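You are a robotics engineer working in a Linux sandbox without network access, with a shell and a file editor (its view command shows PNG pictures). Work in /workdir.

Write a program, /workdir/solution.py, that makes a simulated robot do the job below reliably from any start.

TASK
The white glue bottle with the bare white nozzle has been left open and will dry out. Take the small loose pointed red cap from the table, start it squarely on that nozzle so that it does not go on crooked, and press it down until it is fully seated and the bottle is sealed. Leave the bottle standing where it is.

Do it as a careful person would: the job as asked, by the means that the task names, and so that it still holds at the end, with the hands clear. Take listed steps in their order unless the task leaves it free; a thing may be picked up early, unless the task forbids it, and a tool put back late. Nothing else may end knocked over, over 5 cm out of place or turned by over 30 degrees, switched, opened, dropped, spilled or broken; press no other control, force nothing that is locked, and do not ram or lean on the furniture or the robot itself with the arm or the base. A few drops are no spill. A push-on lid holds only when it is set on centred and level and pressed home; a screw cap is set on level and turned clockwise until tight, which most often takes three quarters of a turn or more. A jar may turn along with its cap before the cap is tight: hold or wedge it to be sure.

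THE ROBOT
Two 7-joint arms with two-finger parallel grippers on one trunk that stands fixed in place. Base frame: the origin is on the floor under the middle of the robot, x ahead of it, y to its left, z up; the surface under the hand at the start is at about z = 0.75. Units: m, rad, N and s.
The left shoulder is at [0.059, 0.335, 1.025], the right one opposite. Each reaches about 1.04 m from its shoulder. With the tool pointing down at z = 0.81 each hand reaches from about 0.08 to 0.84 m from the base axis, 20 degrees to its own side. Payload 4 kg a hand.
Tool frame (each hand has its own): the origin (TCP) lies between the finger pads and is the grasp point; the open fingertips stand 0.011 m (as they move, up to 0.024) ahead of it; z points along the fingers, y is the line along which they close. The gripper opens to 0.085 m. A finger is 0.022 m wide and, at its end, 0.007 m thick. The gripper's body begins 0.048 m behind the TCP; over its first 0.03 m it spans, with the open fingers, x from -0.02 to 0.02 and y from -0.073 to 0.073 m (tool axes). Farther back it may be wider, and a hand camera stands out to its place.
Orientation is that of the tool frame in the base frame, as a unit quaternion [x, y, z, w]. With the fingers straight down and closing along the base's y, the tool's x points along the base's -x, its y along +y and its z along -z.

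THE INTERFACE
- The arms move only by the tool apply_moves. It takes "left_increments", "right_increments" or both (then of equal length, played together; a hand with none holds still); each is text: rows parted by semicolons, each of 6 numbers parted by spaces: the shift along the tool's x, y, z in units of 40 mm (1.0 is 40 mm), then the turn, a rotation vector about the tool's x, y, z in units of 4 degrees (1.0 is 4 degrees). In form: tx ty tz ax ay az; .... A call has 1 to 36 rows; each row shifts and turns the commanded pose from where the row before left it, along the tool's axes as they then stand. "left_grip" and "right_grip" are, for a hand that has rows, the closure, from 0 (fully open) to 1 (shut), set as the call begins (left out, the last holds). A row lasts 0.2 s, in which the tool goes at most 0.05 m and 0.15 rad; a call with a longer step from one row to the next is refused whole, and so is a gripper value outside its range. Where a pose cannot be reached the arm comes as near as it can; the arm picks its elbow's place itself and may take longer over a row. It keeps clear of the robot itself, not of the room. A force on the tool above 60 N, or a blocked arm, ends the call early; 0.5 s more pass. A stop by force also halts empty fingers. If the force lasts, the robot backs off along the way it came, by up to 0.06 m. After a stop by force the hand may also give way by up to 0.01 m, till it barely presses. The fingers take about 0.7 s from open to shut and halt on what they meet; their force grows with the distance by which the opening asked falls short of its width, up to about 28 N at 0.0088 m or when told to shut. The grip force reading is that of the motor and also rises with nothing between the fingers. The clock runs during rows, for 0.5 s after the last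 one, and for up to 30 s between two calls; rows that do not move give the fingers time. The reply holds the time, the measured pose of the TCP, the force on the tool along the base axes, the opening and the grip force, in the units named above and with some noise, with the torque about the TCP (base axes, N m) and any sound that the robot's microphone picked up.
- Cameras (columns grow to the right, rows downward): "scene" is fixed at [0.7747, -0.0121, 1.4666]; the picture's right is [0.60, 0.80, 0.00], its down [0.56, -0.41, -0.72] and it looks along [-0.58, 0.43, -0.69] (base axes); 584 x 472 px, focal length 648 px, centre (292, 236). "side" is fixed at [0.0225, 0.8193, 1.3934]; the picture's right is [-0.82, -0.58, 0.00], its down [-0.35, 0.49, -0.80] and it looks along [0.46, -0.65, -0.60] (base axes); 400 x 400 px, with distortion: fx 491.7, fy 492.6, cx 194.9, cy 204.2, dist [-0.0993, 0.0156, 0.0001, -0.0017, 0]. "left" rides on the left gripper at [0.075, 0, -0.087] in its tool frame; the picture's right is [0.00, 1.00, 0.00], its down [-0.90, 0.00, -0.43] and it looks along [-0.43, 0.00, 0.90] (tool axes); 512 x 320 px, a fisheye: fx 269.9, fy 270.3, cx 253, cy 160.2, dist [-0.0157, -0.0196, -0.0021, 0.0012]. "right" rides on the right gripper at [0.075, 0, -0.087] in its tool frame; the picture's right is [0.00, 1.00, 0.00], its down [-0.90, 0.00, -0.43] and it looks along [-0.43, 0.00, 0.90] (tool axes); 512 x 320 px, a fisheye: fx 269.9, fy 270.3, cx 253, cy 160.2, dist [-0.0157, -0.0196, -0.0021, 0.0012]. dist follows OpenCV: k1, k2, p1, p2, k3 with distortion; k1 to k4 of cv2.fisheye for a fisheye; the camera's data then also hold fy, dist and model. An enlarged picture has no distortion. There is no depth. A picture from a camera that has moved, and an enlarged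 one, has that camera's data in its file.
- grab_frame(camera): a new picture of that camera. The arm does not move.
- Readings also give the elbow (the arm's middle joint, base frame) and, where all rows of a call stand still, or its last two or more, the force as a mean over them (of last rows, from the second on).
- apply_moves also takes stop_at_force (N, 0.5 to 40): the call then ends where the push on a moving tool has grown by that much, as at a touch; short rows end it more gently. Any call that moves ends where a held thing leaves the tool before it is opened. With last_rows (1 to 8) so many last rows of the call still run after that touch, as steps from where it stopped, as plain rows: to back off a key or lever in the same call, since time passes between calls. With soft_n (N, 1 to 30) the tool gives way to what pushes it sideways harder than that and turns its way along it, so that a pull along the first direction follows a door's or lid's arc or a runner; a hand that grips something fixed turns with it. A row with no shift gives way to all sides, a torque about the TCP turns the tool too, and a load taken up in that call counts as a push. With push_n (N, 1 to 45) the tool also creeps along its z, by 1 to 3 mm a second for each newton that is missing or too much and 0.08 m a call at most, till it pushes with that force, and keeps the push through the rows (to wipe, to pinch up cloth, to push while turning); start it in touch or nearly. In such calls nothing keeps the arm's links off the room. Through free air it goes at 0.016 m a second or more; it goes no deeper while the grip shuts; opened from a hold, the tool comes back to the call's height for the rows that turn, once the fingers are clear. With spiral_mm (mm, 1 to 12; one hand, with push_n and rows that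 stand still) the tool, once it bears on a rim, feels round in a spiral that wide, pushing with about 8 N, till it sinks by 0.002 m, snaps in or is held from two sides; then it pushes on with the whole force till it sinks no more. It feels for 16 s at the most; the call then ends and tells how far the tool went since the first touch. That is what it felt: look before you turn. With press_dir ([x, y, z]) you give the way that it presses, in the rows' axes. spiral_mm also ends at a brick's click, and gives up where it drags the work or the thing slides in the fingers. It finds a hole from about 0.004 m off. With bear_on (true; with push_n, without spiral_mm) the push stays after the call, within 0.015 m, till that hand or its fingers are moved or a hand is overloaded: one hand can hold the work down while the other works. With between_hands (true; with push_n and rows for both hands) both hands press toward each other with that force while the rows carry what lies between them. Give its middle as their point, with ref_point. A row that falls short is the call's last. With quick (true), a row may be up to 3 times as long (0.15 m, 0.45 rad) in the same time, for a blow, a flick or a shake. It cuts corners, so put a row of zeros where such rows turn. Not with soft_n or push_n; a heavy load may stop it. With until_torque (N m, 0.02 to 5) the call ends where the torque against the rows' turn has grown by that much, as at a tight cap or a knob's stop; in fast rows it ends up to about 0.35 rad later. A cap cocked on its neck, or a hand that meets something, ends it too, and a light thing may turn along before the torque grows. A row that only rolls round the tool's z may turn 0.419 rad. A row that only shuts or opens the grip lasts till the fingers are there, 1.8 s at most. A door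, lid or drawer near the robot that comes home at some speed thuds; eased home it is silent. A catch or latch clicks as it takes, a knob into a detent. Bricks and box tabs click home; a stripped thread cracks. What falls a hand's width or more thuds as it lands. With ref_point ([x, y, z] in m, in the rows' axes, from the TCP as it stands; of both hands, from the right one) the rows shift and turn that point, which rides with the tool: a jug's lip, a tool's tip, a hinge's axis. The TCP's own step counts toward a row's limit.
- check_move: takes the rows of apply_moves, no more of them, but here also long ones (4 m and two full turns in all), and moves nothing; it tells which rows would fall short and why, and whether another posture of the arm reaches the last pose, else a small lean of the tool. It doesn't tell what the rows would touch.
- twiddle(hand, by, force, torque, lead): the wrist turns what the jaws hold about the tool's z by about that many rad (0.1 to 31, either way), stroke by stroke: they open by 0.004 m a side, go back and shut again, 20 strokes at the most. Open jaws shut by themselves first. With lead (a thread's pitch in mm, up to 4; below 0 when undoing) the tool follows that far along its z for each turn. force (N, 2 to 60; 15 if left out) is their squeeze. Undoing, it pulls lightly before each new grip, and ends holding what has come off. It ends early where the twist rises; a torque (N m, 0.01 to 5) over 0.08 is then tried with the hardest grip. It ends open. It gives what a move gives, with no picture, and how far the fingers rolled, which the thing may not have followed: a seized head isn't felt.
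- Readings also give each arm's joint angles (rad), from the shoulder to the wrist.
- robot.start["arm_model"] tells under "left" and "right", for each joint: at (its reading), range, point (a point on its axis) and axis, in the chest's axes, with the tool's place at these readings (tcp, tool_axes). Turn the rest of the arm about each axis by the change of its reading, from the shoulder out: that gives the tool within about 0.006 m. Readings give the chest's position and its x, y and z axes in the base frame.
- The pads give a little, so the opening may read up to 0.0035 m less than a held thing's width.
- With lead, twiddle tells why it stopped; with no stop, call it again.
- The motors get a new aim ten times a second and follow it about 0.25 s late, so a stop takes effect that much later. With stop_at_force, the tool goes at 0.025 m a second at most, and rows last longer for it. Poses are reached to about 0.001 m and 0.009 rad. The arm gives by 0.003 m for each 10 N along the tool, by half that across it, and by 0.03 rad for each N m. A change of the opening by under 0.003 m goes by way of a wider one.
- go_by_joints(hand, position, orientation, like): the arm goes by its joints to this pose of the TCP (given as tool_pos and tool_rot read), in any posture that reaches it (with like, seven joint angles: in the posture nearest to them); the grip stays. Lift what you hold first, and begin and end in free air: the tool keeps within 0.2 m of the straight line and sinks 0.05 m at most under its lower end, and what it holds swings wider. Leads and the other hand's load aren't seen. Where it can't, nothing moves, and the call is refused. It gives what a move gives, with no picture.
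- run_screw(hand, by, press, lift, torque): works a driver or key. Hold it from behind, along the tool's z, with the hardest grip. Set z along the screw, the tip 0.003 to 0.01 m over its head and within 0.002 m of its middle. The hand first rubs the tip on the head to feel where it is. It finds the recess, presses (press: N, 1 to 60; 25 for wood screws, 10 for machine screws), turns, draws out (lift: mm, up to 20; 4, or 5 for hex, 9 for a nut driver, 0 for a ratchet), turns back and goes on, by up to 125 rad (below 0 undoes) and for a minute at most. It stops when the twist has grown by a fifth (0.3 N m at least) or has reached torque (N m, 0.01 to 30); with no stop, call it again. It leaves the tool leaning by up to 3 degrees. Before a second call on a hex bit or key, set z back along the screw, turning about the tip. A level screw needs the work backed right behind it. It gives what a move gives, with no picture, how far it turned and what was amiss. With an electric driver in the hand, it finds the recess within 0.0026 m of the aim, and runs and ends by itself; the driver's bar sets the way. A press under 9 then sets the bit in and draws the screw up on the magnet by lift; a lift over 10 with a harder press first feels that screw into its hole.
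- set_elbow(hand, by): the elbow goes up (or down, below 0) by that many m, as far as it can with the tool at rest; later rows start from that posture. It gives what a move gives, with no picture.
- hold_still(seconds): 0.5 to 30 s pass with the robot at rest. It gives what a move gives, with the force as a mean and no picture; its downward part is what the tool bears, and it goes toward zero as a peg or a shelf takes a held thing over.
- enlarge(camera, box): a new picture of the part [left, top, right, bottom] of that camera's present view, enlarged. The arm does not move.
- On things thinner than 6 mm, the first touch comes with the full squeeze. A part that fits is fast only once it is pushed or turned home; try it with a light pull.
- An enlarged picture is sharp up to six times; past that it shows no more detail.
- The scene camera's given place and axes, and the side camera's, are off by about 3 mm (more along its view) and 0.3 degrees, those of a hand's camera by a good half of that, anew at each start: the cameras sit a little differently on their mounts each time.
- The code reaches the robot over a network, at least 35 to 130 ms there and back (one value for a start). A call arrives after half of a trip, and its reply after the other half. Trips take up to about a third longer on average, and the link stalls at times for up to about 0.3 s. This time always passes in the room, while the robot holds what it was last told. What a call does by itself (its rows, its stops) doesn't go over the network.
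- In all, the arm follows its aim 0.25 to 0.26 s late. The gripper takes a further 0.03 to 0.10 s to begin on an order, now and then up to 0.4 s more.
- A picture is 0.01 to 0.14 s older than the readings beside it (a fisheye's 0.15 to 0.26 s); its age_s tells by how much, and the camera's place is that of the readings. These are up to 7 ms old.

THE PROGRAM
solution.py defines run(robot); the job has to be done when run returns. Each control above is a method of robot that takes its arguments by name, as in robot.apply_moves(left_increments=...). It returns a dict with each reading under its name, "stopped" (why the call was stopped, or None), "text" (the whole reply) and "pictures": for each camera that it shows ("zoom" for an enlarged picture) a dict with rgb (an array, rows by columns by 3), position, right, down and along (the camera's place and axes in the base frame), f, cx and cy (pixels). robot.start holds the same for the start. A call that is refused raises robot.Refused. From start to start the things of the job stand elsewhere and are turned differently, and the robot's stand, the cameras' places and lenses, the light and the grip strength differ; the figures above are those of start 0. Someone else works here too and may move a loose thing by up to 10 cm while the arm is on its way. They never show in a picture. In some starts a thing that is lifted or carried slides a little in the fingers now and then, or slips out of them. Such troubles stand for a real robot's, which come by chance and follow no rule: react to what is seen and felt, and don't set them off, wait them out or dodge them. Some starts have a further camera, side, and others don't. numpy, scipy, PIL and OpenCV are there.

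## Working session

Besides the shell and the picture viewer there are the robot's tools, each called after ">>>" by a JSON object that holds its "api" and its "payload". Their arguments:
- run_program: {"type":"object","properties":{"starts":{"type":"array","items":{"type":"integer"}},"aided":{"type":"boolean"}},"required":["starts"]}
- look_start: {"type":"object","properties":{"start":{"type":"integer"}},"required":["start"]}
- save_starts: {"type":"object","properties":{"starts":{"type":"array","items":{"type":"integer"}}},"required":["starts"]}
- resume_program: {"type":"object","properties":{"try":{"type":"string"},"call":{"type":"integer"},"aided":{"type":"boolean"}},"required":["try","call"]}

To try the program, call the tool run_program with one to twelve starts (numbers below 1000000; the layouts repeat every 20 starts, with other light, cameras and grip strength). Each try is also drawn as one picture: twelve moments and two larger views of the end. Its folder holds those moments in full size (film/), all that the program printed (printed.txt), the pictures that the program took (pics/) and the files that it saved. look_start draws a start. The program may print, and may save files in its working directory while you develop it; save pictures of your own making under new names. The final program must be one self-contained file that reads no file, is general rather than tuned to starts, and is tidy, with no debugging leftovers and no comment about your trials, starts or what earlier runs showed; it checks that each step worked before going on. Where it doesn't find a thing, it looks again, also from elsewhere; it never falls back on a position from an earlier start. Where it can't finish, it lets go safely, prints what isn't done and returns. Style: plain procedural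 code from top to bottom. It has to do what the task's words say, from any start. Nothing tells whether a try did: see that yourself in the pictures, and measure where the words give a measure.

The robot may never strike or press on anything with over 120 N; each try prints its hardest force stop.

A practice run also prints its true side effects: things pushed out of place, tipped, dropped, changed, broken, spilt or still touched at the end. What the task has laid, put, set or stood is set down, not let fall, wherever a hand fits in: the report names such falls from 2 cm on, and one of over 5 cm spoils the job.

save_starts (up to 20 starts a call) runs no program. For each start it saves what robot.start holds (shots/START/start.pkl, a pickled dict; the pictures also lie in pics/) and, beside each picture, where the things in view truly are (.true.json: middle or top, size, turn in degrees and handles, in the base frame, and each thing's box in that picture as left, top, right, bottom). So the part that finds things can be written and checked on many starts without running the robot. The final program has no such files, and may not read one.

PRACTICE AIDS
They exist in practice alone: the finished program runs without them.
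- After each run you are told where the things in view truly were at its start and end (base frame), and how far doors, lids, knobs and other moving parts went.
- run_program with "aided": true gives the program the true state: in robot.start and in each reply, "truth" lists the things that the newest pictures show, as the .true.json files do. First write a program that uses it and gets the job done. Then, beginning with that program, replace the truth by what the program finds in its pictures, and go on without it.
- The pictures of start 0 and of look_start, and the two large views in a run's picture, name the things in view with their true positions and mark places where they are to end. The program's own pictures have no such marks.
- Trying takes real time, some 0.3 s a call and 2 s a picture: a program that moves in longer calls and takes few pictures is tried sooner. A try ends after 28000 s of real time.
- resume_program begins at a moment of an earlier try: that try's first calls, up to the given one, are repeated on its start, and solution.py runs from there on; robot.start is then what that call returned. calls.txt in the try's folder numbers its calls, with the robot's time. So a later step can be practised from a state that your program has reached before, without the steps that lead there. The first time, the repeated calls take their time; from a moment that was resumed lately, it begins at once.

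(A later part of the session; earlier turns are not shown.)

>>> {"api": "run_program", "payload": {"starts": [43,45,46,48,50,51,54,55,57,58], "aided": true}}

```text
start 43: the program ran to its end; ended at 548 s after 436 calls; force stops 0; side effects: spare glue/cap tipped; picture: runs/024_start43/film.png
truly, at the start (base frame, m): spare glue bottle middle [0.663, -0.016, 0.814], turned 117.0 degrees; spare glue cap middle [0.735, 0.042, 0.763], turned 45.0 degrees; count key middle [0.712, -0.223, 0.804], slid to -0.0 (shut 0.0, open 0.006); clear key middle [0.728, -0.207, 0.803], slid to -0.0 (shut 0.0, open 0.006); batch card middle [0.624, -0.349, 0.75], turned -163.0 degrees; tally counter middle [0.721, -0.219, 0.773], turned 45.0 degrees; rubber stamp middle [0.62, -0.448, 0.789], turned 107.0 degrees
truly, at the end (base frame, m): spare glue bottle middle [0.663, -0.016, 0.814], turned 117.0 degrees; spare glue cap middle [0.955, 0.066, 0.756], turned 8.0 degrees; clear plastic bag middle [1.09, -0.005, 0.772]; green plastic bag middle [1.084, 0.013, 0.75]; pen cap middle [0.984, -0.067, 0.757], turned 44.0 degrees; tape roll middle [0.966, -0.11, 0.802], turned to -0.0 degrees (shut 0.0, open 360.0); banded pouch stack middle [1.097, -0.032, 0.774], turned 45.0 degrees; tape dispenser middle [0.953, -0.098, 0.782], turned 137.0 degrees; ballpoint pen middle [1.025, -0.102, 0.755], turned 44.0 degrees; stained reject sleeve middle [1.211, 0.143, 0.75]; paste cap middle [0.803, -0.147, 0.765], turned 67.0 degrees; paper paste bottle middle [0.856, -0.169, 0.765], turned 67.0 degrees; paste brush middle [1.279, 0.237, 0.758], turned 139.0 degrees; clear key middle [0.728, -0.207, 0.803], slid to -0.0 (shut 0.0, open 0.006); glue dish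 middle [1.216, 0.389, 0.763], turned 45.0 degrees; ink pad middle [0.527, -0.478, 0.758], turned 45.0 degrees
truly, parts that move: count key slides from 0 (shut) to 6 (open) mm: -0 at the start, -0 to -0 on the way, -0 at the end; clear key slides from 0 (shut) to 6 (open) mm: -0 at the start, -0 to -0 on the way, -0 at the end; tape roll turns from 0 (shut) to 360 (open) degrees: -0 at the start, -0 to -0 on the way, -0 at the end
Not done: the cap is not on the nozzle.

start 45: the program ran to its end; ended at 213 s after 131 calls; force stops 0; side effects: none; picture: runs/024_start45/film.png
truly, at the start (base frame, m): spare glue bottle middle [0.675, -0.019, 0.814], turned 24.0 degrees; count key middle [0.712, -0.223, 0.804], slid to -0.0 (shut 0.0, open 0.006); clear key middle [0.728, -0.207, 0.803], slid to -0.0 (shut 0.0, open 0.006); batch card middle [0.624, -0.349, 0.75], turned -163.0 degrees; tally counter middle [0.721, -0.219, 0.773], turned 45.0 degrees
truly, at the end (base frame, m): spare glue bottle middle [0.676, -0.019, 0.814], turned 24.0 degrees; spare glue cap middle [0.676, -0.019, 0.872], turned 144.0 degrees; clear key middle [0.728, -0.207, 0.803], slid to -0.0 (shut 0.0, open 0.006); count key middle [0.712, -0.223, 0.804], slid to -0.0 (shut 0.0, open 0.006); paste cap middle [0.803, -0.147, 0.765], turned 67.0 degrees; tally counter middle [0.721, -0.219, 0.773], turned 45.0 degrees; paper paste bottle middle [0.856, -0.169, 0.765], turned 67.0 degrees; tape roll middle [0.966, -0.11, 0.802], turned to -0.0 degrees (shut 0.0, open 360.0); tape dispenser middle [0.953, -0.098, 0.782], turned 137.0 degrees; pen cap middle [0.984, -0.067, 0.757], turned 44.0 degrees; batch card middle [0.624, -0.349, 0.75], turned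 -163.0 degrees; ink pad middle [0.527, -0.478, 0.758], turned 45.0 degrees; ballpoint pen middle [1.025, -0.102, 0.755], turned 44.0 degrees; rubber stamp middle [0.62, -0.448, 0.789], turned 107.0 degrees
truly, parts that move: count key slides from 0 (shut) to 6 (open) mm: -0 at the start, -0 to -0 on the way, -0 at the end; clear key slides from 0 (shut) to 6 (open) mm: -0 at the start, -0 to -0 on the way, -0 at the end; tape roll turns from 0 (shut) to 360 (open) degrees: -0 at the start, -0 to -0 on the way, -0 at the end
The cap is seated and the bottle is sealed.

start 46: the program ran to its end; ended at 197 s after 135 calls; force stops 0; side effects: none; picture: runs/024_start46/film.png
truly, at the start (base frame, m): spare glue bottle middle [0.621, -0.103, 0.814], turned 121.0 degrees; batch card middle [0.624, -0.349, 0.75], turned -163.0 degrees; rubber stamp middle [0.62, -0.448, 0.789], turned 107.0 degrees; count key middle [0.712, -0.223, 0.804], slid to -0.0 (shut 0.0, open 0.006); ink pad middle [0.527, -0.478, 0.758], turned 45.0 degrees; clear key middle [0.728, -0.207, 0.803], slid to -0.0 (shut 0.0, open 0.006); tally counter middle [0.721, -0.219, 0.773], turned 45.0 degrees; spare glue cap middle [0.735, 0.042, 0.763], turned 45.0 degrees
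truly, at the end (base frame, m): spare glue bottle middle [0.621, -0.103, 0.814], turned 121.0 degrees; spare glue cap middle [0.621, -0.103, 0.872], turned -65.0 degrees; clear key middle [0.728, -0.207, 0.803], slid to -0.0 (shut 0.0, open 0.006); count key middle [0.712, -0.223, 0.804], slid to -0.0 (shut 0.0, open 0.006); tally counter middle [0.721, -0.219, 0.773], turned 45.0 degrees; paste cap middle [0.803, -0.147, 0.765], turned 67.0 degrees; paper paste bottle middle [0.856, -0.169, 0.765], turned 67.0 degrees; batch card middle [0.624, -0.349, 0.75], turned -163.0 degrees; tape dispenser middle [0.953, -0.098, 0.782], turned 137.0 degrees; rubber stamp middle [0.62, -0.448, 0.789], turned 107.0 degrees
truly, parts that move: count key slides from 0 (shut) to 6 (open) mm: -0 at the start, -0 to -0 on the way, -0 at the end; clear key slides from 0 (shut) to 6 (open) mm: -0 at the start, -0 to -0 on the way, -0 at the end; tape roll turns from 0 (shut) to 360 (open) degrees: -0 at the start, -0 to -0 on the way, -0 at the end
The cap is seated and the bottle is sealed.

start 48: the program ran to its end; ended at 266 s after 271 calls; force stops 0; side effects: spare glue/cap tipped; picture: runs/024_start48/film.png
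truly, at the start (base frame, m): spare glue bottle middle [0.575, -0.189, 0.814], turned 43.0 degrees; count key middle [0.712, -0.223, 0.804], slid to -0.0 (shut 0.0, open 0.006); batch card middle [0.624, -0.349, 0.75], turned -163.0 degrees; clear key middle [0.728, -0.206, 0.803], slid to -0.0 (shut 0.0, open 0.006); spare glue cap middle [0.735, 0.042, 0.763], turned 45.0 degrees; rubber stamp middle [0.62, -0.448, 0.789], turned 107.0 degrees
truly, at the end (base frame, m): spare glue bottle middle [0.575, -0.189, 0.814], turned 43.0 degrees; spare glue cap middle [0.944, 0.005, 0.756], turned -28.0 degrees; tape roll middle [0.966, -0.109, 0.802], turned to -0.0 degrees (shut 0.0, open 360.0); tape dispenser middle [0.953, -0.098, 0.782], turned 137.0 degrees; pen cap middle [0.984, -0.067, 0.757], turned 44.0 degrees; clear plastic bag middle [1.091, -0.005, 0.772]; ballpoint pen middle [1.025, -0.102, 0.755], turned 44.0 degrees; banded pouch stack middle [1.097, -0.032, 0.774], turned 45.0 degrees; green plastic bag middle [1.084, 0.013, 0.75]; paste cap middle [0.803, -0.147, 0.765], turned 67.0 degrees; paper paste bottle middle [0.856, -0.169, 0.765], turned 67.0 degrees; clear key middle [0.728, -0.206, 0.803], slid to -0.0 (shut 0.0, open 0.006); count key middle [0.712, -0.223, 0.804], slid to -0.0 (shut 0.0, open 0.006); tally counter middle [0.721, -0.219, 0.773], turned 45.0 degrees; stained reject sleeve middle [1.211, 0.144, 0.75]; stray paper sleeve middle [1.057, -0.298, 0.752]
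truly, parts that move: count key slides from 0 (shut) to 6 (open) mm: -0 at the start, -0 to -0 on the way, -0 at the end; clear key slides from 0 (shut) to 6 (open) mm: -0 at the start, -0 to -0 on the way, -0 at the end; tape roll turns from 0 (shut) to 360 (open) degrees: -0 at the start, -0 to -0 on the way, -0 at the end
Not done: the cap is not on the nozzle.

start 50: the program ran to its end; ended at 143 s after 101 calls; force stops 0; side effects: none; picture: runs/024_start50/film.png
truly, at the start (base frame, m): spare glue bottle middle [0.599, 0.131, 0.814], turned -157.0 degrees; count key middle [0.677, -0.117, 0.804], slid to -0.0 (shut 0.0, open 0.006); clear key middle [0.693, -0.101, 0.803], slid to -0.0 (shut 0.0, open 0.006); batch card middle [0.589, -0.243, 0.75], turned -163.0 degrees; tally counter middle [0.686, -0.113, 0.773], turned 45.0 degrees; rubber stamp middle [0.585, -0.342, 0.789], turned 107.0 degrees; ink pad middle [0.492, -0.372, 0.758], turned 45.0 degrees; paste cap middle [0.768, -0.041, 0.765], turned 67.0 degrees; spare glue cap middle [0.7, 0.148, 0.763], turned 45.0 degrees; paper paste bottle middle [0.821, -0.063, 0.765], turned 67.0 degrees; banded sleeve middle [0.825, -0.383, 0.787]; banded sleeve middle [0.825, -0.384, 0.789]; bundle's top sleeve middle [0.826, -0.386, 0.79]
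truly, at the end (base frame, m): spare glue bottle middle [0.599, 0.131, 0.814], turned -157.0 degrees; spare glue cap middle [0.599, 0.131, 0.872], turned 61.0 degrees; clear key middle [0.693, -0.101, 0.803], slid to -0.0 (shut 0.0, open 0.006); count key middle [0.677, -0.117, 0.804], slid to -0.0 (shut 0.0, open 0.006); paste cap middle [0.768, -0.041, 0.765], turned 67.0 degrees; tally counter middle [0.686, -0.113, 0.773], turned 45.0 degrees; paper paste bottle middle [0.821, -0.063, 0.765], turned 67.0 degrees; ink pad middle [0.492, -0.372, 0.758], turned 45.0 degrees; tape dispenser middle [0.917, 0.008, 0.782], turned 137.0 degrees; tape roll middle [0.93, -0.004, 0.802], turned to -0.0 degrees (shut 0.0, open 360.0); rubber stamp middle [0.585, -0.342, 0.789], turned 107.0 degrees; pen cap middle [0.948, 0.039, 0.757], turned 44.0 degrees
truly, parts that move: count key slides from 0 (shut) to 6 (open) mm: -0 at the start, -0 to -0 on the way, -0 at the end; clear key slides from 0 (shut) to 6 (open) mm: -0 at the start, -0 to -0 on the way, -0 at the end; tape roll turns from 0 (shut) to 360 (open) degrees: -0 at the start, -0 to -0 on the way, -0 at the end
The cap is seated and the bottle is sealed.

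start 51: the program ran to its end; ended at 147 s after 224 calls; force stops 0; side effects: none; picture: runs/024_start51/film.png
truly, at the start (base frame, m): spare glue bottle middle [0.489, -0.1, 0.814], turned 109.0 degrees; rubber stamp middle [0.585, -0.412, 0.789], turned 107.0 degrees; batch card middle [0.589, -0.313, 0.75], turned -163.0 degrees; count key middle [0.677, -0.188, 0.804], slid to -0.0 (shut 0.0, open 0.006); ink pad middle [0.492, -0.442, 0.758], turned 45.0 degrees; clear key middle [0.693, -0.171, 0.803], slid to -0.0 (shut 0.0, open 0.006); tally counter middle [0.686, -0.184, 0.773], turned 45.0 degrees; spare glue cap middle [0.7, 0.078, 0.763], turned 45.0 degrees
truly, at the end (base frame, m): spare glue bottle middle [0.489, -0.1, 0.814], turned 109.0 degrees; ink pad middle [0.492, -0.442, 0.758], turned 45.0 degrees; rubber stamp middle [0.585, -0.412, 0.789], turned 107.0 degrees
truly, parts that move: count key slides from 0 (shut) to 6 (open) mm: -0 at the start, -0 to -0 on the way, -0 at the end; clear key slides from 0 (shut) to 6 (open) mm: -0 at the start, -0 to -0 on the way, -0 at the end; tape roll turns from 0 (shut) to 360 (open) degrees: -0 at the start, -0 to -0 on the way, -0 at the end
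Not done: the red cap was not found, so the bottle is still open.

start 54: the program ran to its end; ended at 166 s after 114 calls; force stops 0; side effects: none; picture: runs/024_start54/film.png
truly, at the start (base frame, m): spare glue bottle middle [0.614, -0.144, 0.814], turned -169.0 degrees; spare glue cap middle [0.7, 0.007, 0.763], turned 45.0 degrees; count key middle [0.677, -0.258, 0.804], slid to -0.0 (shut 0.0, open 0.006); batch card middle [0.589, -0.384, 0.75], turned -163.0 degrees; clear key middle [0.693, -0.242, 0.803], slid to -0.0 (shut 0.0, open 0.006)
truly, at the end (base frame, m): spare glue bottle middle [0.614, -0.144, 0.814], turned -169.0 degrees; spare glue cap middle [0.614, -0.144, 0.872], turned 179.0 degrees; clear key middle [0.693, -0.242, 0.803], slid to -0.0 (shut 0.0, open 0.006); count key middle [0.677, -0.258, 0.804], slid to -0.0 (shut 0.0, open 0.006); tally counter middle [0.686, -0.255, 0.773], turned 45.0 degrees; paste cap middle [0.768, -0.182, 0.765], turned 67.0 degrees; paper paste bottle middle [0.821, -0.205, 0.765], turned 67.0 degrees; batch card middle [0.589, -0.384, 0.75], turned -163.0 degrees; tape roll middle [0.93, -0.145, 0.802], turned to -0.0 degrees (shut 0.0, open 360.0); tape dispenser middle [0.917, -0.133, 0.782], turned 137.0 degrees; rubber stamp middle [0.585, -0.483, 0.789], turned 107.0 degrees
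truly, parts that move: count key slides from 0 (shut) to 6 (open) mm: -0 at the start, -0 to -0 on the way, -0 at the end; clear key slides from 0 (shut) to 6 (open) mm: -0 at the start, -0 to -0 on the way, -0 at the end; tape roll turns from 0 (shut) to 360 (open) degrees: -0 at the start, -0 to -0 on the way, -0 at the end
The cap is seated and the bottle is sealed.

start 55: the program ran to its end; ended at 168 s after 111 calls; force stops 0; side effects: none; picture: runs/024_start55/film.png
truly, at the start (base frame, m): spare glue bottle middle [0.486, 0.356, 0.814], turned -125.0 degrees; spare glue cap middle [0.39, 0.5, 0.763], turned 90.0 degrees; tape roll middle [0.66, 0.555, 0.802], turned to -0.0 degrees (shut 0.0, open 360.0); batch card middle [0.588, 0.145, 0.75], turned -118.0 degrees; ink pad middle [0.61, -0.015, 0.758], turned 90.0 degrees; tape dispenser middle [0.643, 0.555, 0.782], turned -178.0 degrees; rubber stamp middle [0.655, 0.072, 0.789], turned 152.0 degrees; pen cap middle [0.643, 0.598, 0.757], turned 89.0 degrees; count key middle [0.561, 0.296, 0.804], slid to -0.0 (shut 0.0, open 0.006); paste cap middle [0.572, 0.414, 0.765], turned 112.0 degrees; clear plastic bag middle [0.675, 0.718, 0.772]; paper paste bottle middle [0.625, 0.436, 0.765], turned 112.0 degrees; clear key middle [0.561, 0.319, 0.803], slid to -0.0 (shut 0.0, open 0.006); banded pouch stack middle [0.698, 0.704, 0.774], turned 90.0 degrees; green plastic bag middle [0.657, 0.726, 0.75]; ballpoint pen middle [0.697, 0.603, 0.755], turned 89.0 degrees
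truly, at the end (base frame, m): spare glue bottle middle [0.486, 0.356, 0.814], turned -125.0 degrees; spare glue cap middle [0.486, 0.356, 0.872], turned -148.0 degrees; clear key middle [0.561, 0.319, 0.803], slid to -0.0 (shut 0.0, open 0.006); count key middle [0.561, 0.296, 0.804], slid to -0.0 (shut 0.0, open 0.006); tally counter middle [0.565, 0.305, 0.773], turned 90.0 degrees; paste cap middle [0.572, 0.414, 0.765], turned 112.0 degrees; paper paste bottle middle [0.625, 0.436, 0.765], turned 112.0 degrees; tape roll middle [0.66, 0.555, 0.802], turned to -0.0 degrees (shut 0.0, open 360.0); tape dispenser middle [0.643, 0.555, 0.782], turned -178.0 degrees; batch card middle [0.588, 0.145, 0.75], turned -118.0 degrees; pen cap middle [0.643, 0.598, 0.757], turned 89.0 degrees; rubber stamp middle [0.655, 0.072, 0.789], turned 152.0 degrees; ballpoint pen middle [0.697, 0.603, 0.755], turned 89.0 degrees; banded sleeve middle [0.854, 0.213, 0.787]; banded sleeve middle [0.855, 0.212, 0.789]; bundle's top sleeve middle [0.856, 0.211, 0.79]
truly, parts that move: tape roll turns from 0 (shut) to 360 (open) degrees: -0 at the start, -0 to -0 on the way, -0 at the end; count key slides from 0 (shut) to 6 (open) mm: -0 at the start, -0 to -0 on the way, -0 at the end; clear key slides from 0 (shut) to 6 (open) mm: -0 at the start, -0 to -0 on the way, -0 at the end
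The cap is seated and the bottle is sealed.

start 57: the program ran to its end; ended at 360 s after 262 calls; force stops 0; side effects: none; picture: runs/024_start57/film.png
truly, at the start (base frame, m): spare glue bottle middle [0.331, 0.292, 0.814], turned -173.0 degrees; spare glue cap middle [0.39, 0.55, 0.763], turned 90.0 degrees; tape roll middle [0.66, 0.605, 0.802], turned to -0.0 degrees (shut 0.0, open 360.0); tape dispenser middle [0.643, 0.605, 0.782], turned -178.0 degrees; paste cap middle [0.572, 0.464, 0.765], turned 112.0 degrees; pen cap middle [0.643, 0.648, 0.757], turned 89.0 degrees; paper paste bottle middle [0.625, 0.486, 0.765], turned 112.0 degrees; clear key middle [0.561, 0.369, 0.803], slid to -0.0 (shut 0.0, open 0.006); ink pad middle [0.61, 0.035, 0.758], turned 90.0 degrees; clear plastic bag middle [0.675, 0.768, 0.772]; count key middle [0.561, 0.346, 0.804], slid to -0.0 (shut 0.0, open 0.006); ballpoint pen middle [0.697, 0.653, 0.755], turned 89.0 degrees; rubber stamp middle [0.655, 0.122, 0.789], turned 152.0 degrees; green plastic bag middle [0.657, 0.776, 0.75]; batch card middle [0.588, 0.195, 0.75], turned -118.0 degrees; banded pouch stack middle [0.698, 0.754, 0.774], turned 90.0 degrees
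truly, at the end (base frame, m): spare glue bottle middle [0.331, 0.292, 0.814], turned -173.0 degrees; spare glue cap middle [0.331, 0.292, 0.872], turned -11.0 degrees; count key middle [0.561, 0.346, 0.804], slid to -0.0 (shut 0.0, open 0.006); clear key middle [0.561, 0.369, 0.803], slid to -0.0 (shut 0.0, open 0.006); tally counter middle [0.565, 0.355, 0.773], turned 90.0 degrees; batch card middle [0.588, 0.195, 0.75], turned -118.0 degrees; paste cap middle [0.572, 0.464, 0.765], turned 112.0 degrees; rubber stamp middle [0.655, 0.122, 0.789], turned 152.0 degrees; paper paste bottle middle [0.625, 0.486, 0.765], turned 112.0 degrees
truly, parts that move: tape roll turns from 0 (shut) to 360 (open) degrees: -0 at the start, -0 to -0 on the way, -0 at the end; clear key slides from 0 (shut) to 6 (open) mm: -0 at the start, -0 to -0 on the way, -0 at the end; count key slides from 0 (shut) to 6 (open) mm: -0 at the start, -0 to -0 on the way, -0 at the end
The cap is seated and the bottle is sealed.

start 58: the program ran to its end; ended at 165 s after 120 calls; force stops 0; side effects: none; picture: runs/024_start58/film.png
truly, at the start (base frame, m): spare glue bottle middle [0.518, -0.074, 0.814], turned -89.0 degrees; count key middle [0.677, -0.188, 0.804], slid to -0.0 (shut 0.0, open 0.006); clear key middle [0.693, -0.171, 0.803], slid to -0.0 (shut 0.0, open 0.006); tally counter middle [0.686, -0.184, 0.773], turned 45.0 degrees; batch card middle [0.589, -0.313, 0.75], turned -163.0 degrees; rubber stamp middle [0.585, -0.412, 0.789], turned 107.0 degrees; paste cap middle [0.768, -0.112, 0.765], turned 67.0 degrees; ink pad middle [0.492, -0.442, 0.758], turned 45.0 degrees; paper paste bottle middle [0.821, -0.134, 0.765], turned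 67.0 degrees; spare glue cap middle [0.7, 0.078, 0.763], turned 45.0 degrees
truly, at the end (base frame, m): spare glue bottle middle [0.518, -0.074, 0.814], turned -89.0 degrees; spare glue cap middle [0.518, -0.074, 0.872], turned -169.0 degrees; count key middle [0.677, -0.188, 0.804], slid to -0.0 (shut 0.0, open 0.006); clear key middle [0.693, -0.171, 0.803], slid to -0.0 (shut 0.0, open 0.006); tally counter middle [0.686, -0.184, 0.773], turned 45.0 degrees; paste cap middle [0.768, -0.112, 0.765], turned 67.0 degrees; batch card middle [0.589, -0.313, 0.75], turned -163.0 degrees; ink pad middle [0.492, -0.442, 0.758], turned 45.0 degrees; paper paste bottle middle [0.821, -0.134, 0.765], turned 67.0 degrees; rubber stamp middle [0.585, -0.412, 0.789], turned 107.0 degrees
truly, parts that move: count key slides from 0 (shut) to 6 (open) mm: -0 at the start, -0 to -0 on the way, -0 at the end; clear key slides from 0 (shut) to 6 (open) mm: -0 at the start, -0 to -0 on the way, -0 at the end; tape roll turns from 0 (shut) to 360 (open) degrees: -0 at the start, -0 to -0 on the way, -0 at the end
The cap is seated and the bottle is sealed.
```

```bash
cd /workdir; python3 dev/sum.py 024 | cut -c1-420; for s in 43 48 51; do echo == $s; grep -E "INJECT|sweep_clear|make_room|find_cap|travel_to_best|lift_cap|loose_cap|!" runs/024_start$s/log.txt | cut -c1-190 | sed -n 7,26p; done; grep INJECT runs/024_start*/log.txt | cut -c1-150
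```

```text
024_start43 noreach9 stand stand travel_to_best- travel_to_best- SWEEP ROOM LYING travel_to_best- travel_to_best- SWEEP ROOM LYING travel_to_best- travel_to_best- SWEEP ROOM LYING travel_to_best- travel_to_best- SWEEP ROOM LYING travel_to_best- travel_to_best- SWEEP ROOM LYING travel_to_best- travel_to_best- SWEEP ROOM LYING travel_to_best- travel_to_best- SWEEP ROOM LYING travel_to_best- travel_to_best- SWEEP ROOM L
024_start45 noreach2 stand LYING travel_to_best- ROOM LYING g2.2/2 snap19 g0.1/1 OOR | The cap is seated and the bottle is sealed.
024_start46 noreach3 stand LYING SLIP held_cap- held_cap- LYING g0.9/0 snap2 g0.0/0 | The cap is seated and the bottle is sealed.
024_start48 noreach1 stand stand travel_to_best- travel_to_best- SWEEP ROOM LYING travel_to_best- travel_to_best- SWEEP ROOM LYING travel_to_best- travel_to_best- OOR OOR SWEEP ROOM OOR LYING travel_to_best- travel_to_best- travel_to_best- SWEEP travel_to_best- ROOM OOR LYING travel_to_best- travel_to_best- travel_to_best- SWEEP travel_to_best- ROOM OOR LYING travel_to_best- travel_to_best- travel_to_best- SWEEP trav
024_start50 noreach3 stand SLIP LYING g2.6/0 snap2 g0.6/2 | The cap is seated and the bottle is sealed.
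024_start51 noreach0 stand nocap nocap | p was not found, so the bottle is still open.
024_start54 noreach3 stand LYING g1.5/1 snap1 g0.1/1 | The cap is seated and the bottle is sealed.
024_start55 noreach0 stand LYING g1.1/2 snap2 g0.5/2 | The cap is seated and the bottle is sealed.
024_start57 noreach7 stand LYING nozzle- nozzle- OOR nozzle- OOR OOR LYING travel_to_best- ROOM LYING nozzle- nozzle- nozzle- SLIP LYING g1.1/1 snap2 g-0.1/0 | The cap is seated and the bottle is sealed.
024_start58 noreach4 stand LYING nozzle- g0.8/0 snap19 g0.0/0 | The cap is seated and the bottle is sealed.
== 43
56.1 lift_cap ([0.0045, -0.0004, 0.0277],[-0.5395, 0.0562, -0.8401])  [0.7315, 0.0497, 0.7889][0.8, -0.2, -0.1] T [0.736, 0.042, 0.776] t2
INJECT [0.9384, 0.1537, 0.79]  T [0.955, 0.15, 0.763] t0 [0.663, -0.016, 0.814] t0
70.6 find_cap ([0.9629, 0.1562, 0.7506],[-0.0007, -0.0006, 1.0])   T [0.955, 0.15, 0.763] t0
70.6 travel_to_best None  [0.9376, 0.1539, 0.9491][-0.3, 0.2, -0.5] T [0.955, 0.15, 0.763] t0
70.6 travel_to_best None  [0.9376, 0.1539, 0.9491][-0.3, 0.2, -0.5] T [0.955, 0.15, 0.763] t0
77.9 travel_to_best (26.9,left,[0.9554, 0.188, 0.7755],R[0.63, -0.11, -0.77],[-0.0139, -0.0788, 0.0])  [0.9549, 0.1881, 0.9174][0.1, -0.3, 0.3] T [0.955, 0.15, 0.763] t0
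77.9 measure_loose_cap ([0.9558, 0.1499, 0.7482],[-0.0007, -0.0012, 1.0])   T [0.955, 0.15, 0.763] t0
100.5 sweep_clear True  [0.934, 0.1045, 0.9405][-0.4, 0.3, 0.3] T [0.951, 0.091, 0.756] t97
100.5 make_room None  [0.934, 0.1045, 0.9405][-0.4, 0.3, 0.3] T [0.951, 0.091, 0.756] t97
102.5 find_cap ([0.9542, 0.0848, 0.7572],[0.4247, 0.8972, -0.1212])   T [0.951, 0.091, 0.756] t97
102.5 travel_to_best None  [0.934, 0.1045, 0.9405][0.6, 0.4, 0.0] T [0.951, 0.091, 0.756] t97
102.5 travel_to_best None  [0.934, 0.1045, 0.9405][0.6, 0.4, 0.0] T [0.951, 0.091, 0.756] t97
108.9 travel_to_best (29.1,left,[0.9486, 0.1283, 0.7755],R[0.6, -0.22, -0.77],[-0.0274, -0.0752, 0.0])  [0.9492, 0.1278, 0.9139][0.3, -0.9, -0.6] T [0.951, 0.091, 0.756] t97
108.9 measure_loose_cap ([0.947, 0.0789, 0.7555],[0.4178, 0.9001, -0.1234])   T [0.951, 0.091, 0.756] t97
134.0 sweep_clear True  [0.9127, 0.0459, 0.9406][0.3, 0.3, -0.5] T [0.947, 0.086, 0.756] t97
134.0 make_room None  [0.9127, 0.0459, 0.9406][0.3, 0.3, -0.5] T [0.947, 0.086, 0.756] t97
136.0 find_cap ([0.9544, 0.0789, 0.7575],[0.0405, 0.9921, -0.1184])   T [0.947, 0.086, 0.756] t97
136.0 travel_to_best None  [0.9127, 0.0459, 0.9405][0.1, 0.4, 0.6] T [0.947, 0.086, 0.756] t97
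136.0 travel_to_best None  [0.9127, 0.0459, 0.9405][0.1, 0.4, 0.6] T [0.947, 0.086, 0.756] t97
142.8 travel_to_best (28.8,left,[0.9454, 0.1232, 0.7755],R[0.6, -0.22, -0.77],[-0.0274, -0.0752, 0.0])  [0.9456, 0.1239, 0.915][0.0, -1.0, -0.1] T [0.947, 0.086, 0.756] t97
== 48
50.5 lift_cap ([0.0026, -0.0001, 0.0271],[-0.4388, -0.1093, -0.8919])  [0.7307, 0.0438, 0.7888][-0.3, -0.1, -0.6] T [0.735, 0.041, 0.777] t5
INJECT [0.9301, 0.1332, 0.79]  T [0.947, 0.129, 0.763] t0 [0.575, -0.189, 0.814] t0
65.5 find_cap ([0.9571, 0.1266, 0.7496],[-0.0044, -0.0023, 1.0])   T [0.947, 0.129, 0.763] t0
65.5 travel_to_best None  [0.9292, 0.1339, 0.9499][-0.2, 0.1, -0.2] T [0.947, 0.129, 0.763] t0
65.5 travel_to_best None  [0.9292, 0.1339, 0.9499][-0.2, 0.1, -0.2] T [0.947, 0.129, 0.763] t0
85.0 travel_to_best (26.8,left,[0.9551, 0.1592, 0.7755],R[0.6, -0.22, -0.77],[-0.0274, -0.0752, 0.0])  [0.9557, 0.1585, 0.9145][-0.2, -0.1, 0.3] T [0.947, 0.129, 0.763] t0
85.0 measure_loose_cap ([0.9472, 0.1283, 0.7487],[-0.0025, 0.0003, 1.0])   T [0.947, 0.129, 0.763] t0
107.0 sweep_clear True  [0.9174, 0.0858, 0.9404][0.2, -0.7, 0.0] T [0.952, 0.083, 0.756] t97
107.0 make_room None  [0.9174, 0.0858, 0.9404][0.2, -0.7, 0.0] T [0.952, 0.083, 0.756] t97
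109.0 find_cap ([0.9603, 0.0924, 0.7568],[0.1723, -0.978, -0.1173])   T [0.952, 0.083, 0.756] t97
109.0 travel_to_best None  [0.9173, 0.0856, 0.9406][-0.5, -0.9, -0.7] T [0.952, 0.083, 0.756] t97
109.0 travel_to_best None  [0.9173, 0.0856, 0.9406][-0.5, -0.9, -0.7] T [0.952, 0.083, 0.756] t97
115.9 travel_to_best (30.1,left,[0.9525, 0.119, 0.7755],R[0.6, -0.22, -0.77],[-0.0274, -0.0752, 0.0])  [0.9522, 0.1192, 0.9147][-0.3, 0.9, -0.6] T [0.952, 0.083, 0.756] t97
115.9 measure_loose_cap ([0.9507, 0.0937, 0.7558],[0.1733, -0.9778, -0.1177])   T [0.952, 0.083, 0.756] t97
139.0 sweep_clear True  [0.9171, 0.0441, 0.94][-0.2, -0.2, 0.0] T [0.954, 0.066, 0.756] t97
139.0 make_room None  [0.9171, 0.0441, 0.94][-0.2, -0.2, 0.0] T [0.954, 0.066, 0.756] t97
141.0 find_cap ([0.9618, 0.0755, 0.7567],[0.1988, -0.9729, -0.1177])   T [0.954, 0.066, 0.756] t97
141.0 travel_to_best None  [0.9171, 0.0441, 0.9399][0.0, 0.0, -0.7] T [0.954, 0.066, 0.756] t97
141.0 travel_to_best None  [0.9171, 0.0441, 0.9399][0.0, 0.0, -0.7] T [0.954, 0.066, 0.756] t97
   ! 147.9 ['left hand out of reach, approached as far as the arm can: row 7 (row 7: joint 7 at its end'] [0.9439, 0.0948, 0.9252] [0.8, -0.6, 0.0] 0.0359
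== 51
43.7 lift_cap ([0.0034, -0.0005, 0.0281],[-0.3639, 0.1266, -0.9228])  [0.6949, 0.0806, 0.7898][-1.3, 0.2, 0.0] T [0.7, 0.08, 0.776] t6
INJECT [0.9207, 0.1221, 0.79]  T [0.937, 0.12, 0.763] t0 [0.489, -0.1, 0.814] t0
98.3 find_cap None   T [0.937, 0.12, 0.763] t0
142.5 find_cap None   T [0.937, 0.12, 0.763] t0
runs/024_start43/log.txt:INJECT [0.9384, 0.1537, 0.79]  T [0.955, 0.15, 0.763] t0 [0.663, -0.016, 0.814] t0
runs/024_start45/log.txt:INJECT [0.7318, 0.0489, 0.85]  T [0.774, 0.033, 0.756] t97 [0.675, -0.019, 0.814] t0
runs/024_start46/log.txt:INJECT [0.6862, -0.0165, 0.85]  T [0.674, -0.051, 0.756] t97 [0.621, -0.103, 0.814] t0
runs/024_start48/log.txt:INJECT [0.9301, 0.1332, 0.79]  T [0.947, 0.129, 0.763] t0 [0.575, -0.189, 0.814] t0
runs/024_start50/log.txt:INJECT [0.698, 0.1487, 0.85]  T [0.683, 0.077, 0.756] t97 [0.599, 0.131, 0.814] t0
runs/024_start51/log.txt:INJECT [0.9207, 0.1221, 0.79]  T [0.937, 0.12, 0.763] t0 [0.489, -0.1, 0.814] t0
runs/024_start54/log.txt:INJECT [0.6856, -0.006, 0.85]  T [0.722, 0.031, 0.756] t97 [0.614, -0.144, 0.814] t0
runs/024_start55/log.txt:INJECT [0.3979, 0.482, 0.85]  T [0.373, 0.479, 0.756] t97 [0.486, 0.356, 0.814] t0
runs/024_start57/log.txt:INJECT [0.3722, 0.4514, 0.85]  T [0.377, 0.48, 0.756] t97 [0.331, 0.292, 0.814] t0
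runs/024_start58/log.txt:INJECT [0.653, 0.0423, 0.85]  T [0.638, 0.031, 0.756] t97 [0.518, -0.074, 0.814] t0
```

View /workdir/runs/024_start51/film.png

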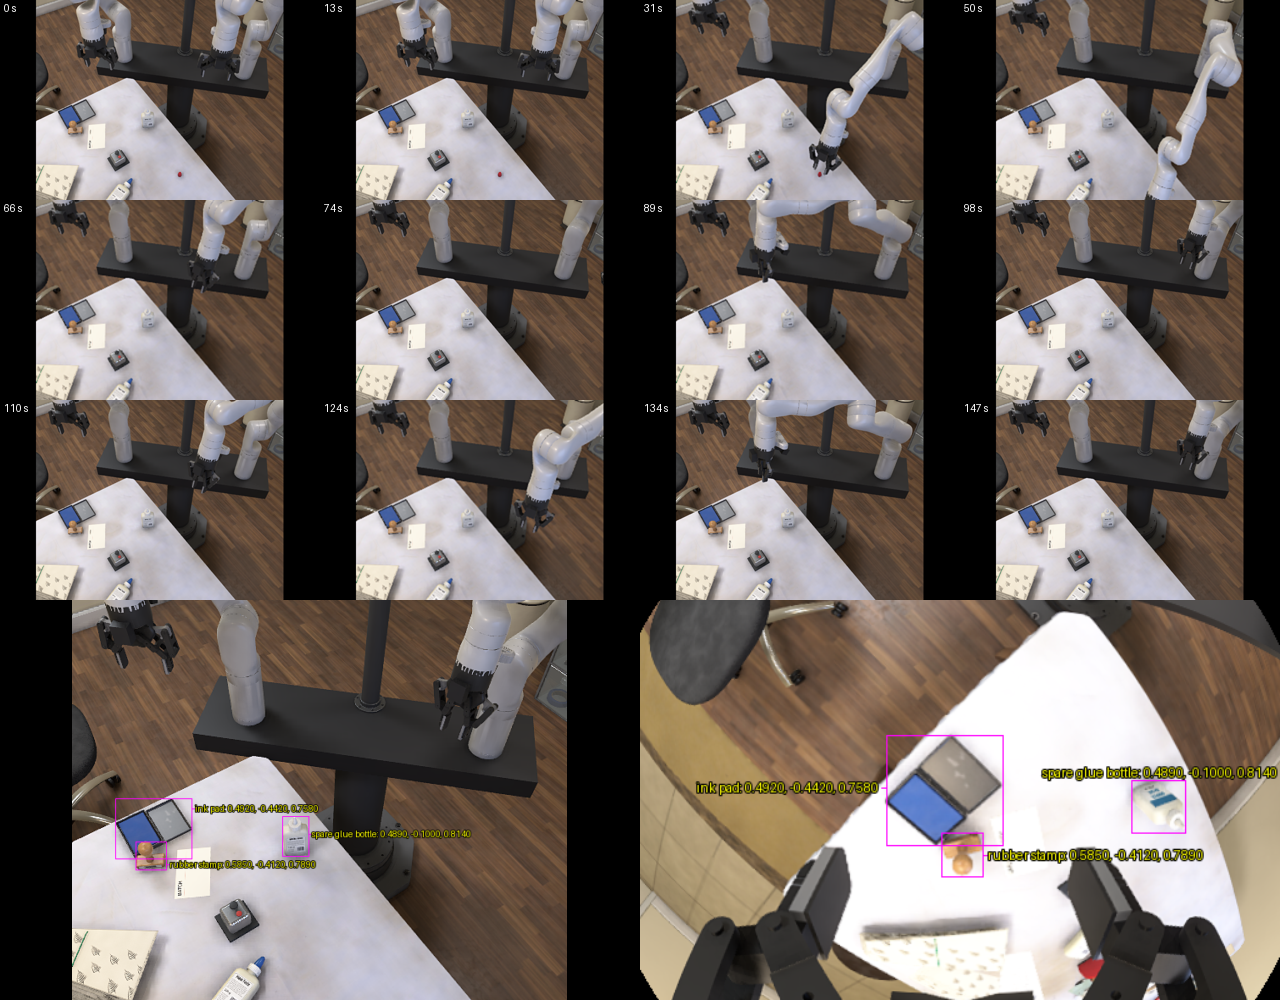

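```bash
cd /workdir; grep -v "resting" runs/024_start57/log.txt | cut -c1-200 | sed -n 14,75p; grep -h "measure_nozzle" runs/024_start58/log.txt runs/024_start4[56]/log.txt runs/024_start5[045]/log.txt | cut -c1-120
```

```text
     match 0.34 [0.3422, 0.2784, 0.75] #9  T [0.331, 0.292, 0.814] t0
67.9 find_cap ([0.3844, 0.4572, 0.7561],[0.2715, 0.9544, -0.1241])   T [0.377, 0.48, 0.756] t97
67.9 park True  [0.361, -0.4203, 1.1294][0.1, -0.1, 1.0] T [0.377, 0.48, 0.756] t97
77.1 travel_to_best (7.21,left,[0.3869, 0.4658, 0.774],R[0.0, 0.0, -1.0],-1.85,0)  [0.3875, 0.4661, 0.913][-0.6, -0.4, 1.9] T [0.377, 0.48, 0.756] t97
     match 0.31 [0.3422, 0.2784, 0.75] #12  T [0.331, 0.292, 0.814] t0
78.7 measure_loose_cap ([0.3716, 0.4676, 0.7516],[0.2843, 0.9504, -0.1266])   T [0.377, 0.48, 0.756] t97
85.3 measure_loose_cap ([0.3715, 0.4675, 0.7529],[0.2842, 0.9504, -0.1264])   T [0.377, 0.48, 0.756] t97
87.8 measure_loose_cap ([0.3714, 0.4672, 0.7527],[0.2864, 0.9497, -0.1264])   T [0.377, 0.48, 0.756] t97
   ! 94.6 ['stopped in row 7 (left hand): the force on the tool changed by as much as was asked; the c'] [0.3745, 0.4756, 0.7729] [0.0, -0.1, 1.3] 0.0361
100.1 measure_held_cap ([-0.0069, -0.0019, 0.0204],[0.9995, 0.0265, 0.0151]) #16 sh 46 90 91 46 90 77 c [0.3742, 0.4816, 0.7663] t90.7 w 0.0151 T [0.376, 0.481, 0.769] t98
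100.1 lift_cap ([-0.0069, -0.0019, 0.0204],[0.9995, 0.0265, 0.0151])  [0.374, 0.4758, 0.7868][0.3, 1.5, -0.6] T [0.376, 0.481, 0.769] t98
108.8 travel_to_best (3.44,left,[0.3308, 0.2613, 0.8653],R[0.62, 0.78, 0.02])  [0.3329, 0.2621, 0.9107][1.0, 0.5, -0.1] T [0.345, 0.276, 0.916] t8
108.8 measure_held_cap ([-0.006, -0.0024, 0.0197],[0.9986, 0.0501, -0.015]) #17 sh 72 87 90 21 20 21 73 87 90 c [0.3434, 0.2786, 0.9173] t2.0 w 0.0151 T [0.345, 0.276, 0.916] t8
108.8 measure_nozzle None #18 sh 31 31 28  T [0.331, 0.292, 0.814] t0
110.9 measure_held_cap ([-0.0078, -0.0025, 0.0206],[0.9928, 0.1182, 0.0203]) #19 sh 48 78 86 13 17 21 c [0.3443, 0.2785, 0.945] t5.4 w 0.0151 T [0.344, 0.275, 0.945] t9
     match 0.40 [0.3422, 0.2784, 0.75] #20  T [0.331, 0.292, 0.814] t0
112.9 travel_to_best (3.26,left,[0.3306, 0.2611, 0.8662],R[0.62, 0.79, 0.02])  [0.3305, 0.2614, 0.9139][-0.7, 0.2, -0.2] T [0.342, 0.275, 0.919] t7
112.9 measure_held_cap ([-0.0076, -0.0025, 0.02],[0.9884, 0.1165, 0.0978]) #21 sh 54 79 86 12 13 12 49 79 86 c [0.3423, 0.279, 0.9189] t4.5 w 0.0151 T [0.342, 0.275, 0.919] t7
112.9 measure_nozzle None #22 sh 28 36 29  T [0.331, 0.292, 0.814] t0
   ! 114.4 ['left hand out of reach, approached as far as the arm can: row 1 (row 1: the arm would meet'] [0.3307, 0.2611, 0.9151] [0.1, 0.6, -0.5] 0.0151
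115.4 measure_held_cap ([-0.0076, -0.0028, 0.0201],[0.9884, 0.1142, 0.1001]) #23 sh 55 78 86 14 22 21 55 78 86 c [0.3423, 0.2789, 0.92] t4.7 w 0.0151 T [0.342, 0.275, 0.92] t7
     match 0.40 [0.3422, 0.2784, 0.75] #24  T [0.331, 0.292, 0.814] t0
117.5 travel_to_best (3.22,left,[0.3309, 0.2609, 0.8644],R[0.61, 0.78, 0.1])  [0.3308, 0.261, 0.9092][-0.6, 0.1, 0.3] T [0.342, 0.275, 0.916] t2
117.5 measure_held_cap ([-0.0077, -0.0025, 0.0214],[0.9922, 0.1202, 0.0342]) #25 sh 50 71 84 38 40 44 c [0.3427, 0.2786, 0.916] t4.1 w 0.0151 T [0.342, 0.275, 0.916] t2
117.5 measure_nozzle None #26 sh 30 27 27  T [0.331, 0.292, 0.814] t0
   ! 119.2 ['left hand out of reach, approached as far as the arm can: row 2 (row 2: the arm would meet'] [0.3309, 0.2608, 0.9325] [1.2, 1.7, -0.9] 0.0151
120.2 measure_held_cap ([-0.0085, -0.0027, 0.0216],[0.9903, 0.1221, 0.0671]) #27 sh 51 50 79 41 50 50 c [0.3432, 0.2789, 0.9384] t2.1 w 0.0151 T [0.342, 0.274, 0.939] t2
     match 0.40 [0.3422, 0.2784, 0.75] #28  T [0.331, 0.292, 0.814] t0
     noreach left ([0.3743, 0.4757, 0.7745],R[0.0, 0.0, -1.0]) 10 (row 1: the arm would meet the robot's body; short by 0.055 m and 0.0 rad; anoth
     noreach left ([0.3743, 0.4757, 0.7745],R[0.0, 0.0, -1.0]) 16 (row 1: the arm would meet the robot's body; short by 0.055 m and 0.0 rad; anoth
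   ! 123.0 ['heard: thud'] [0.3309, 0.2607, 0.9324] [0.4, -0.2, 0.0] 0.0358
   ! 123.8 ['left hand out of reach, approached as far as the arm can: row 1 (row 1: the arm would meet'] [0.3309, 0.2607, 0.9324] [0.3, -0.2, 0.1] 0.0358
124.8 let_go None  [0.3309, 0.2607, 0.9324][0.9, 0.5, 0.4] T [0.355, 0.226, 0.756] t97
     match 0.39 [0.3422, 0.2784, 0.75] #29  T [0.331, 0.292, 0.814] t0
124.8 find_cap ([0.368, 0.2067, 0.7561],[-0.5884, 0.7995, -0.1204])   T [0.355, 0.226, 0.756] t97
124.8 travel_to_best None  [0.3309, 0.2607, 0.9324][0.9, 0.5, 0.4] T [0.355, 0.226, 0.756] t97
     noreach left ([0.36, 0.42, 1.13],R[0.0, 0.0, -1.0]) 9 (row 1: the arm would meet the robot's body; short by 0.056 m and 0.0 rad; anoth
     noreach left ([0.36, 0.42, 1.13],R[0.0, 0.0, -1.0]) 15 (row 1: the arm would meet the robot's body; short by 0.056 m and 0.0 rad; anoth
     noreach left ([0.3309, 0.2607, 1.0524],R[0.62, 0.78, 0.1]) 2 (row 1: the arm would meet the robot's body; short by 0.06 m and 0.0 rad; anothe
133.5 park True  [0.36, 0.4202, 1.1296][0.2, -0.4, -0.2] T [0.355, 0.226, 0.756] t97
     noreach right ([0.366, 0.2082, 0.7763],R[-0.17, 0.3, -0.94]) 10 (row 6: joint 1, 7 at its end (1 is at the shoulder); short by 0.075 m and 0.244
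145.2 travel_to_best (5.28,right,[0.366, 0.2082, 0.7763],R[-0.17, 0.3, -0.94],2.09,0.349)  [0.3667, 0.2086, 0.9159][0.8, -0.4, 1.5] T [0.355, 0.226, 0.756] t97
     match 0.39 [0.3422, 0.2784, 0.75] #32  T [0.331, 0.292, 0.814] t0
147.2 measure_loose_cap ([0.3552, 0.2149, 0.7518],[-0.1119, 0.9862, -0.1221])   T [0.355, 0.226, 0.756] t97
155.0 measure_loose_cap ([0.3568, 0.2147, 0.7533],[-0.1111, 0.9865, -0.1201])   T [0.355, 0.226, 0.756] t97
157.5 measure_loose_cap ([0.3566, 0.2144, 0.7542],[-0.1072, 0.9872, -0.1178])   T [0.355, 0.226, 0.756] t97
   ! 160.9 ['stopped in row 8 (right hand): the force on the tool changed by as much as was asked; the '] [0.3557, 0.2162, 0.7755] [-0.3, 0.4, -0.2] 0.036
166.4 measure_held_cap ([0.008, -0.0004, 0.0211],[-0.9011, 0.1056, 0.4205]) #36 sh 70 75 78 65 74 78 c [0.355, 0.228, 0.766] t95.2 w 0.0164 T [0.355, 0.226, 0.77] t97
166.4 lift_cap ([0.008, -0.0004, 0.0211],[-0.9011, 0.1056, 0.4205])  [0.3558, 0.216, 0.7897][-1.3, -0.5, 0.4] T [0.355, 0.226, 0.77] t97
183.2 travel_to_best (11.3,right,[0.36, 0.21, 0.7864],R[0.1, 0.17, -0.98])  [0.3594, 0.2101, 0.8055][-0.4, 0.5, 0.5] T [0.361, 0.211, 0.784] t128
183.2 make_room None  [0.3594, 0.2101, 0.8055][-0.4, 0.5, 0.5] T [0.361, 0.211, 0.784] t128
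   ! 186.8 ['stopped in row 15 (right hand): the force on the tool changed by as much as was asked; the'] [0.3595, 0.2104, 0.7814] [-0.5, -0.5, 0.7] 0.0164
192.2 let_go None  [0.3603, 0.2096, 0.939][0.0, 0.1, 0.4] T [0.365, 0.215, 0.756] t97
     match 0.37 [0.3422, 0.2784, 0.75] #37  T [0.331, 0.292, 0.814] t0
192.2 find_cap ([0.3721, 0.2238, 0.751],[-0.6065, -0.786, -0.1201])   T [0.365, 0.215, 0.756] t97
192.2 park True  [0.3599, 0.4201, 1.1295][0.3, 0.6, -0.4] T [0.365, 0.215, 0.756] t97
205.9 travel_to_best (4.37,right,[0.3639, 0.2133, 0.7764],R[0.29, 0.37, -0.88],0.914,0.489)  [0.3633, 0.2132, 0.9167][-0.8, -0.5, 0.1] T [0.365, 0.215, 0.756] t97
     match 0.38 [0.3422, 0.2784, 0.75] #42  T [0.331, 0.292, 0.814] t0
207.4 measure_loose_cap ([0.3737, 0.226, 0.7521],[-0.6025, -0.789, -0.1208])   T [0.365, 0.215, 0.756] t97
216.4 measure_loose_cap ([0.374, 0.2255, 0.7549],[-0.6038, -0.7877, -0.1223])   T [0.365, 0.215, 0.756] t97
220.3 measure_loose_cap ([0.3736, 0.2255, 0.754],[-0.6029, -0.788, -0.1248])   T [0.365, 0.215, 0.756] t97
   ! 222.4 ['stopped in row 7 (right hand): the force on the tool changed by as much as was asked; the '] [0.3653, 0.2152, 0.7755] [-0.1, -0.2, 0.6] 0.0357
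103.0 measure_nozzle [0.5169, -0.0733, 0.7492] #20 sh 85 85 85  T [0.518, -0.074, 0.814] t0
105.8 measure_nozzle None #22 sh 51 51 51  T [0.518, -0.074, 0.814] t0
110.4 measure_nozzle [0.5166, -0.0732, 0.7493] #26 sh 83 83 83  T [0.518, -0.074, 0.814] t0
112.9 measure_nozzle [0.5167, -0.0733, 0.7493] #28 sh 79 79 79  T [0.518, -0.074, 0.814] t0
116.8 measure_nozzle [0.5171, -0.0733, 0.7489] #30 sh 80 80 80  T [0.518, -0.074, 0.814] t0
120.4 measure_nozzle [0.5165, -0.0732, 0.7493] #32 sh 76 76 76  T [0.518, -0.074, 0.814] t0
166.0 measure_nozzle [0.6775, -0.0184, 0.7477] #31 sh 45 67 67  T [0.675, -0.019, 0.814] t0
170.4 measure_nozzle [0.6772, -0.0184, 0.7483] #33 sh 71 71 71  T [0.675, -0.019, 0.814] t0
149.1 measure_nozzle [0.6202, -0.1051, 0.7491] #29 sh 87 87 87  T [0.621, -0.103, 0.814] t0
153.9 measure_nozzle [0.6208, -0.1049, 0.7485] #31 sh 76 76 76  T [0.621, -0.103, 0.814] t0
99.2 measure_nozzle [0.5986, 0.1321, 0.7495] #20 sh 57 87 87  T [0.599, 0.131, 0.814] t0
101.7 measure_nozzle [0.5988, 0.1319, 0.7494] #22 sh 83 83 83  T [0.599, 0.131, 0.814] t0
113.7 measure_nozzle [0.612, -0.1437, 0.7524] #18 sh 50 68 68  T [0.614, -0.144, 0.814] t0
117.2 measure_nozzle [0.6129, -0.144, 0.75] #20 sh 67 67 67  T [0.614, -0.144, 0.814] t0
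113.3 measure_nozzle [0.4871, 0.3559, 0.7488] #18 sh 47 89 89  T [0.486, 0.356, 0.814] t0
119.6 measure_nozzle [0.4871, 0.3561, 0.7485] #20 sh 89 89 89  T [0.486, 0.356, 0.814] t0
125.7 measure_nozzle [0.4867, 0.3557, 0.7488] #22 sh 84 84 84  T [0.486, 0.356, 0.814] t0
128.9 measure_nozzle [0.4865, 0.3558, 0.7488] #24 sh 83 83 83  T [0.486, 0.356, 0.814] t0
```

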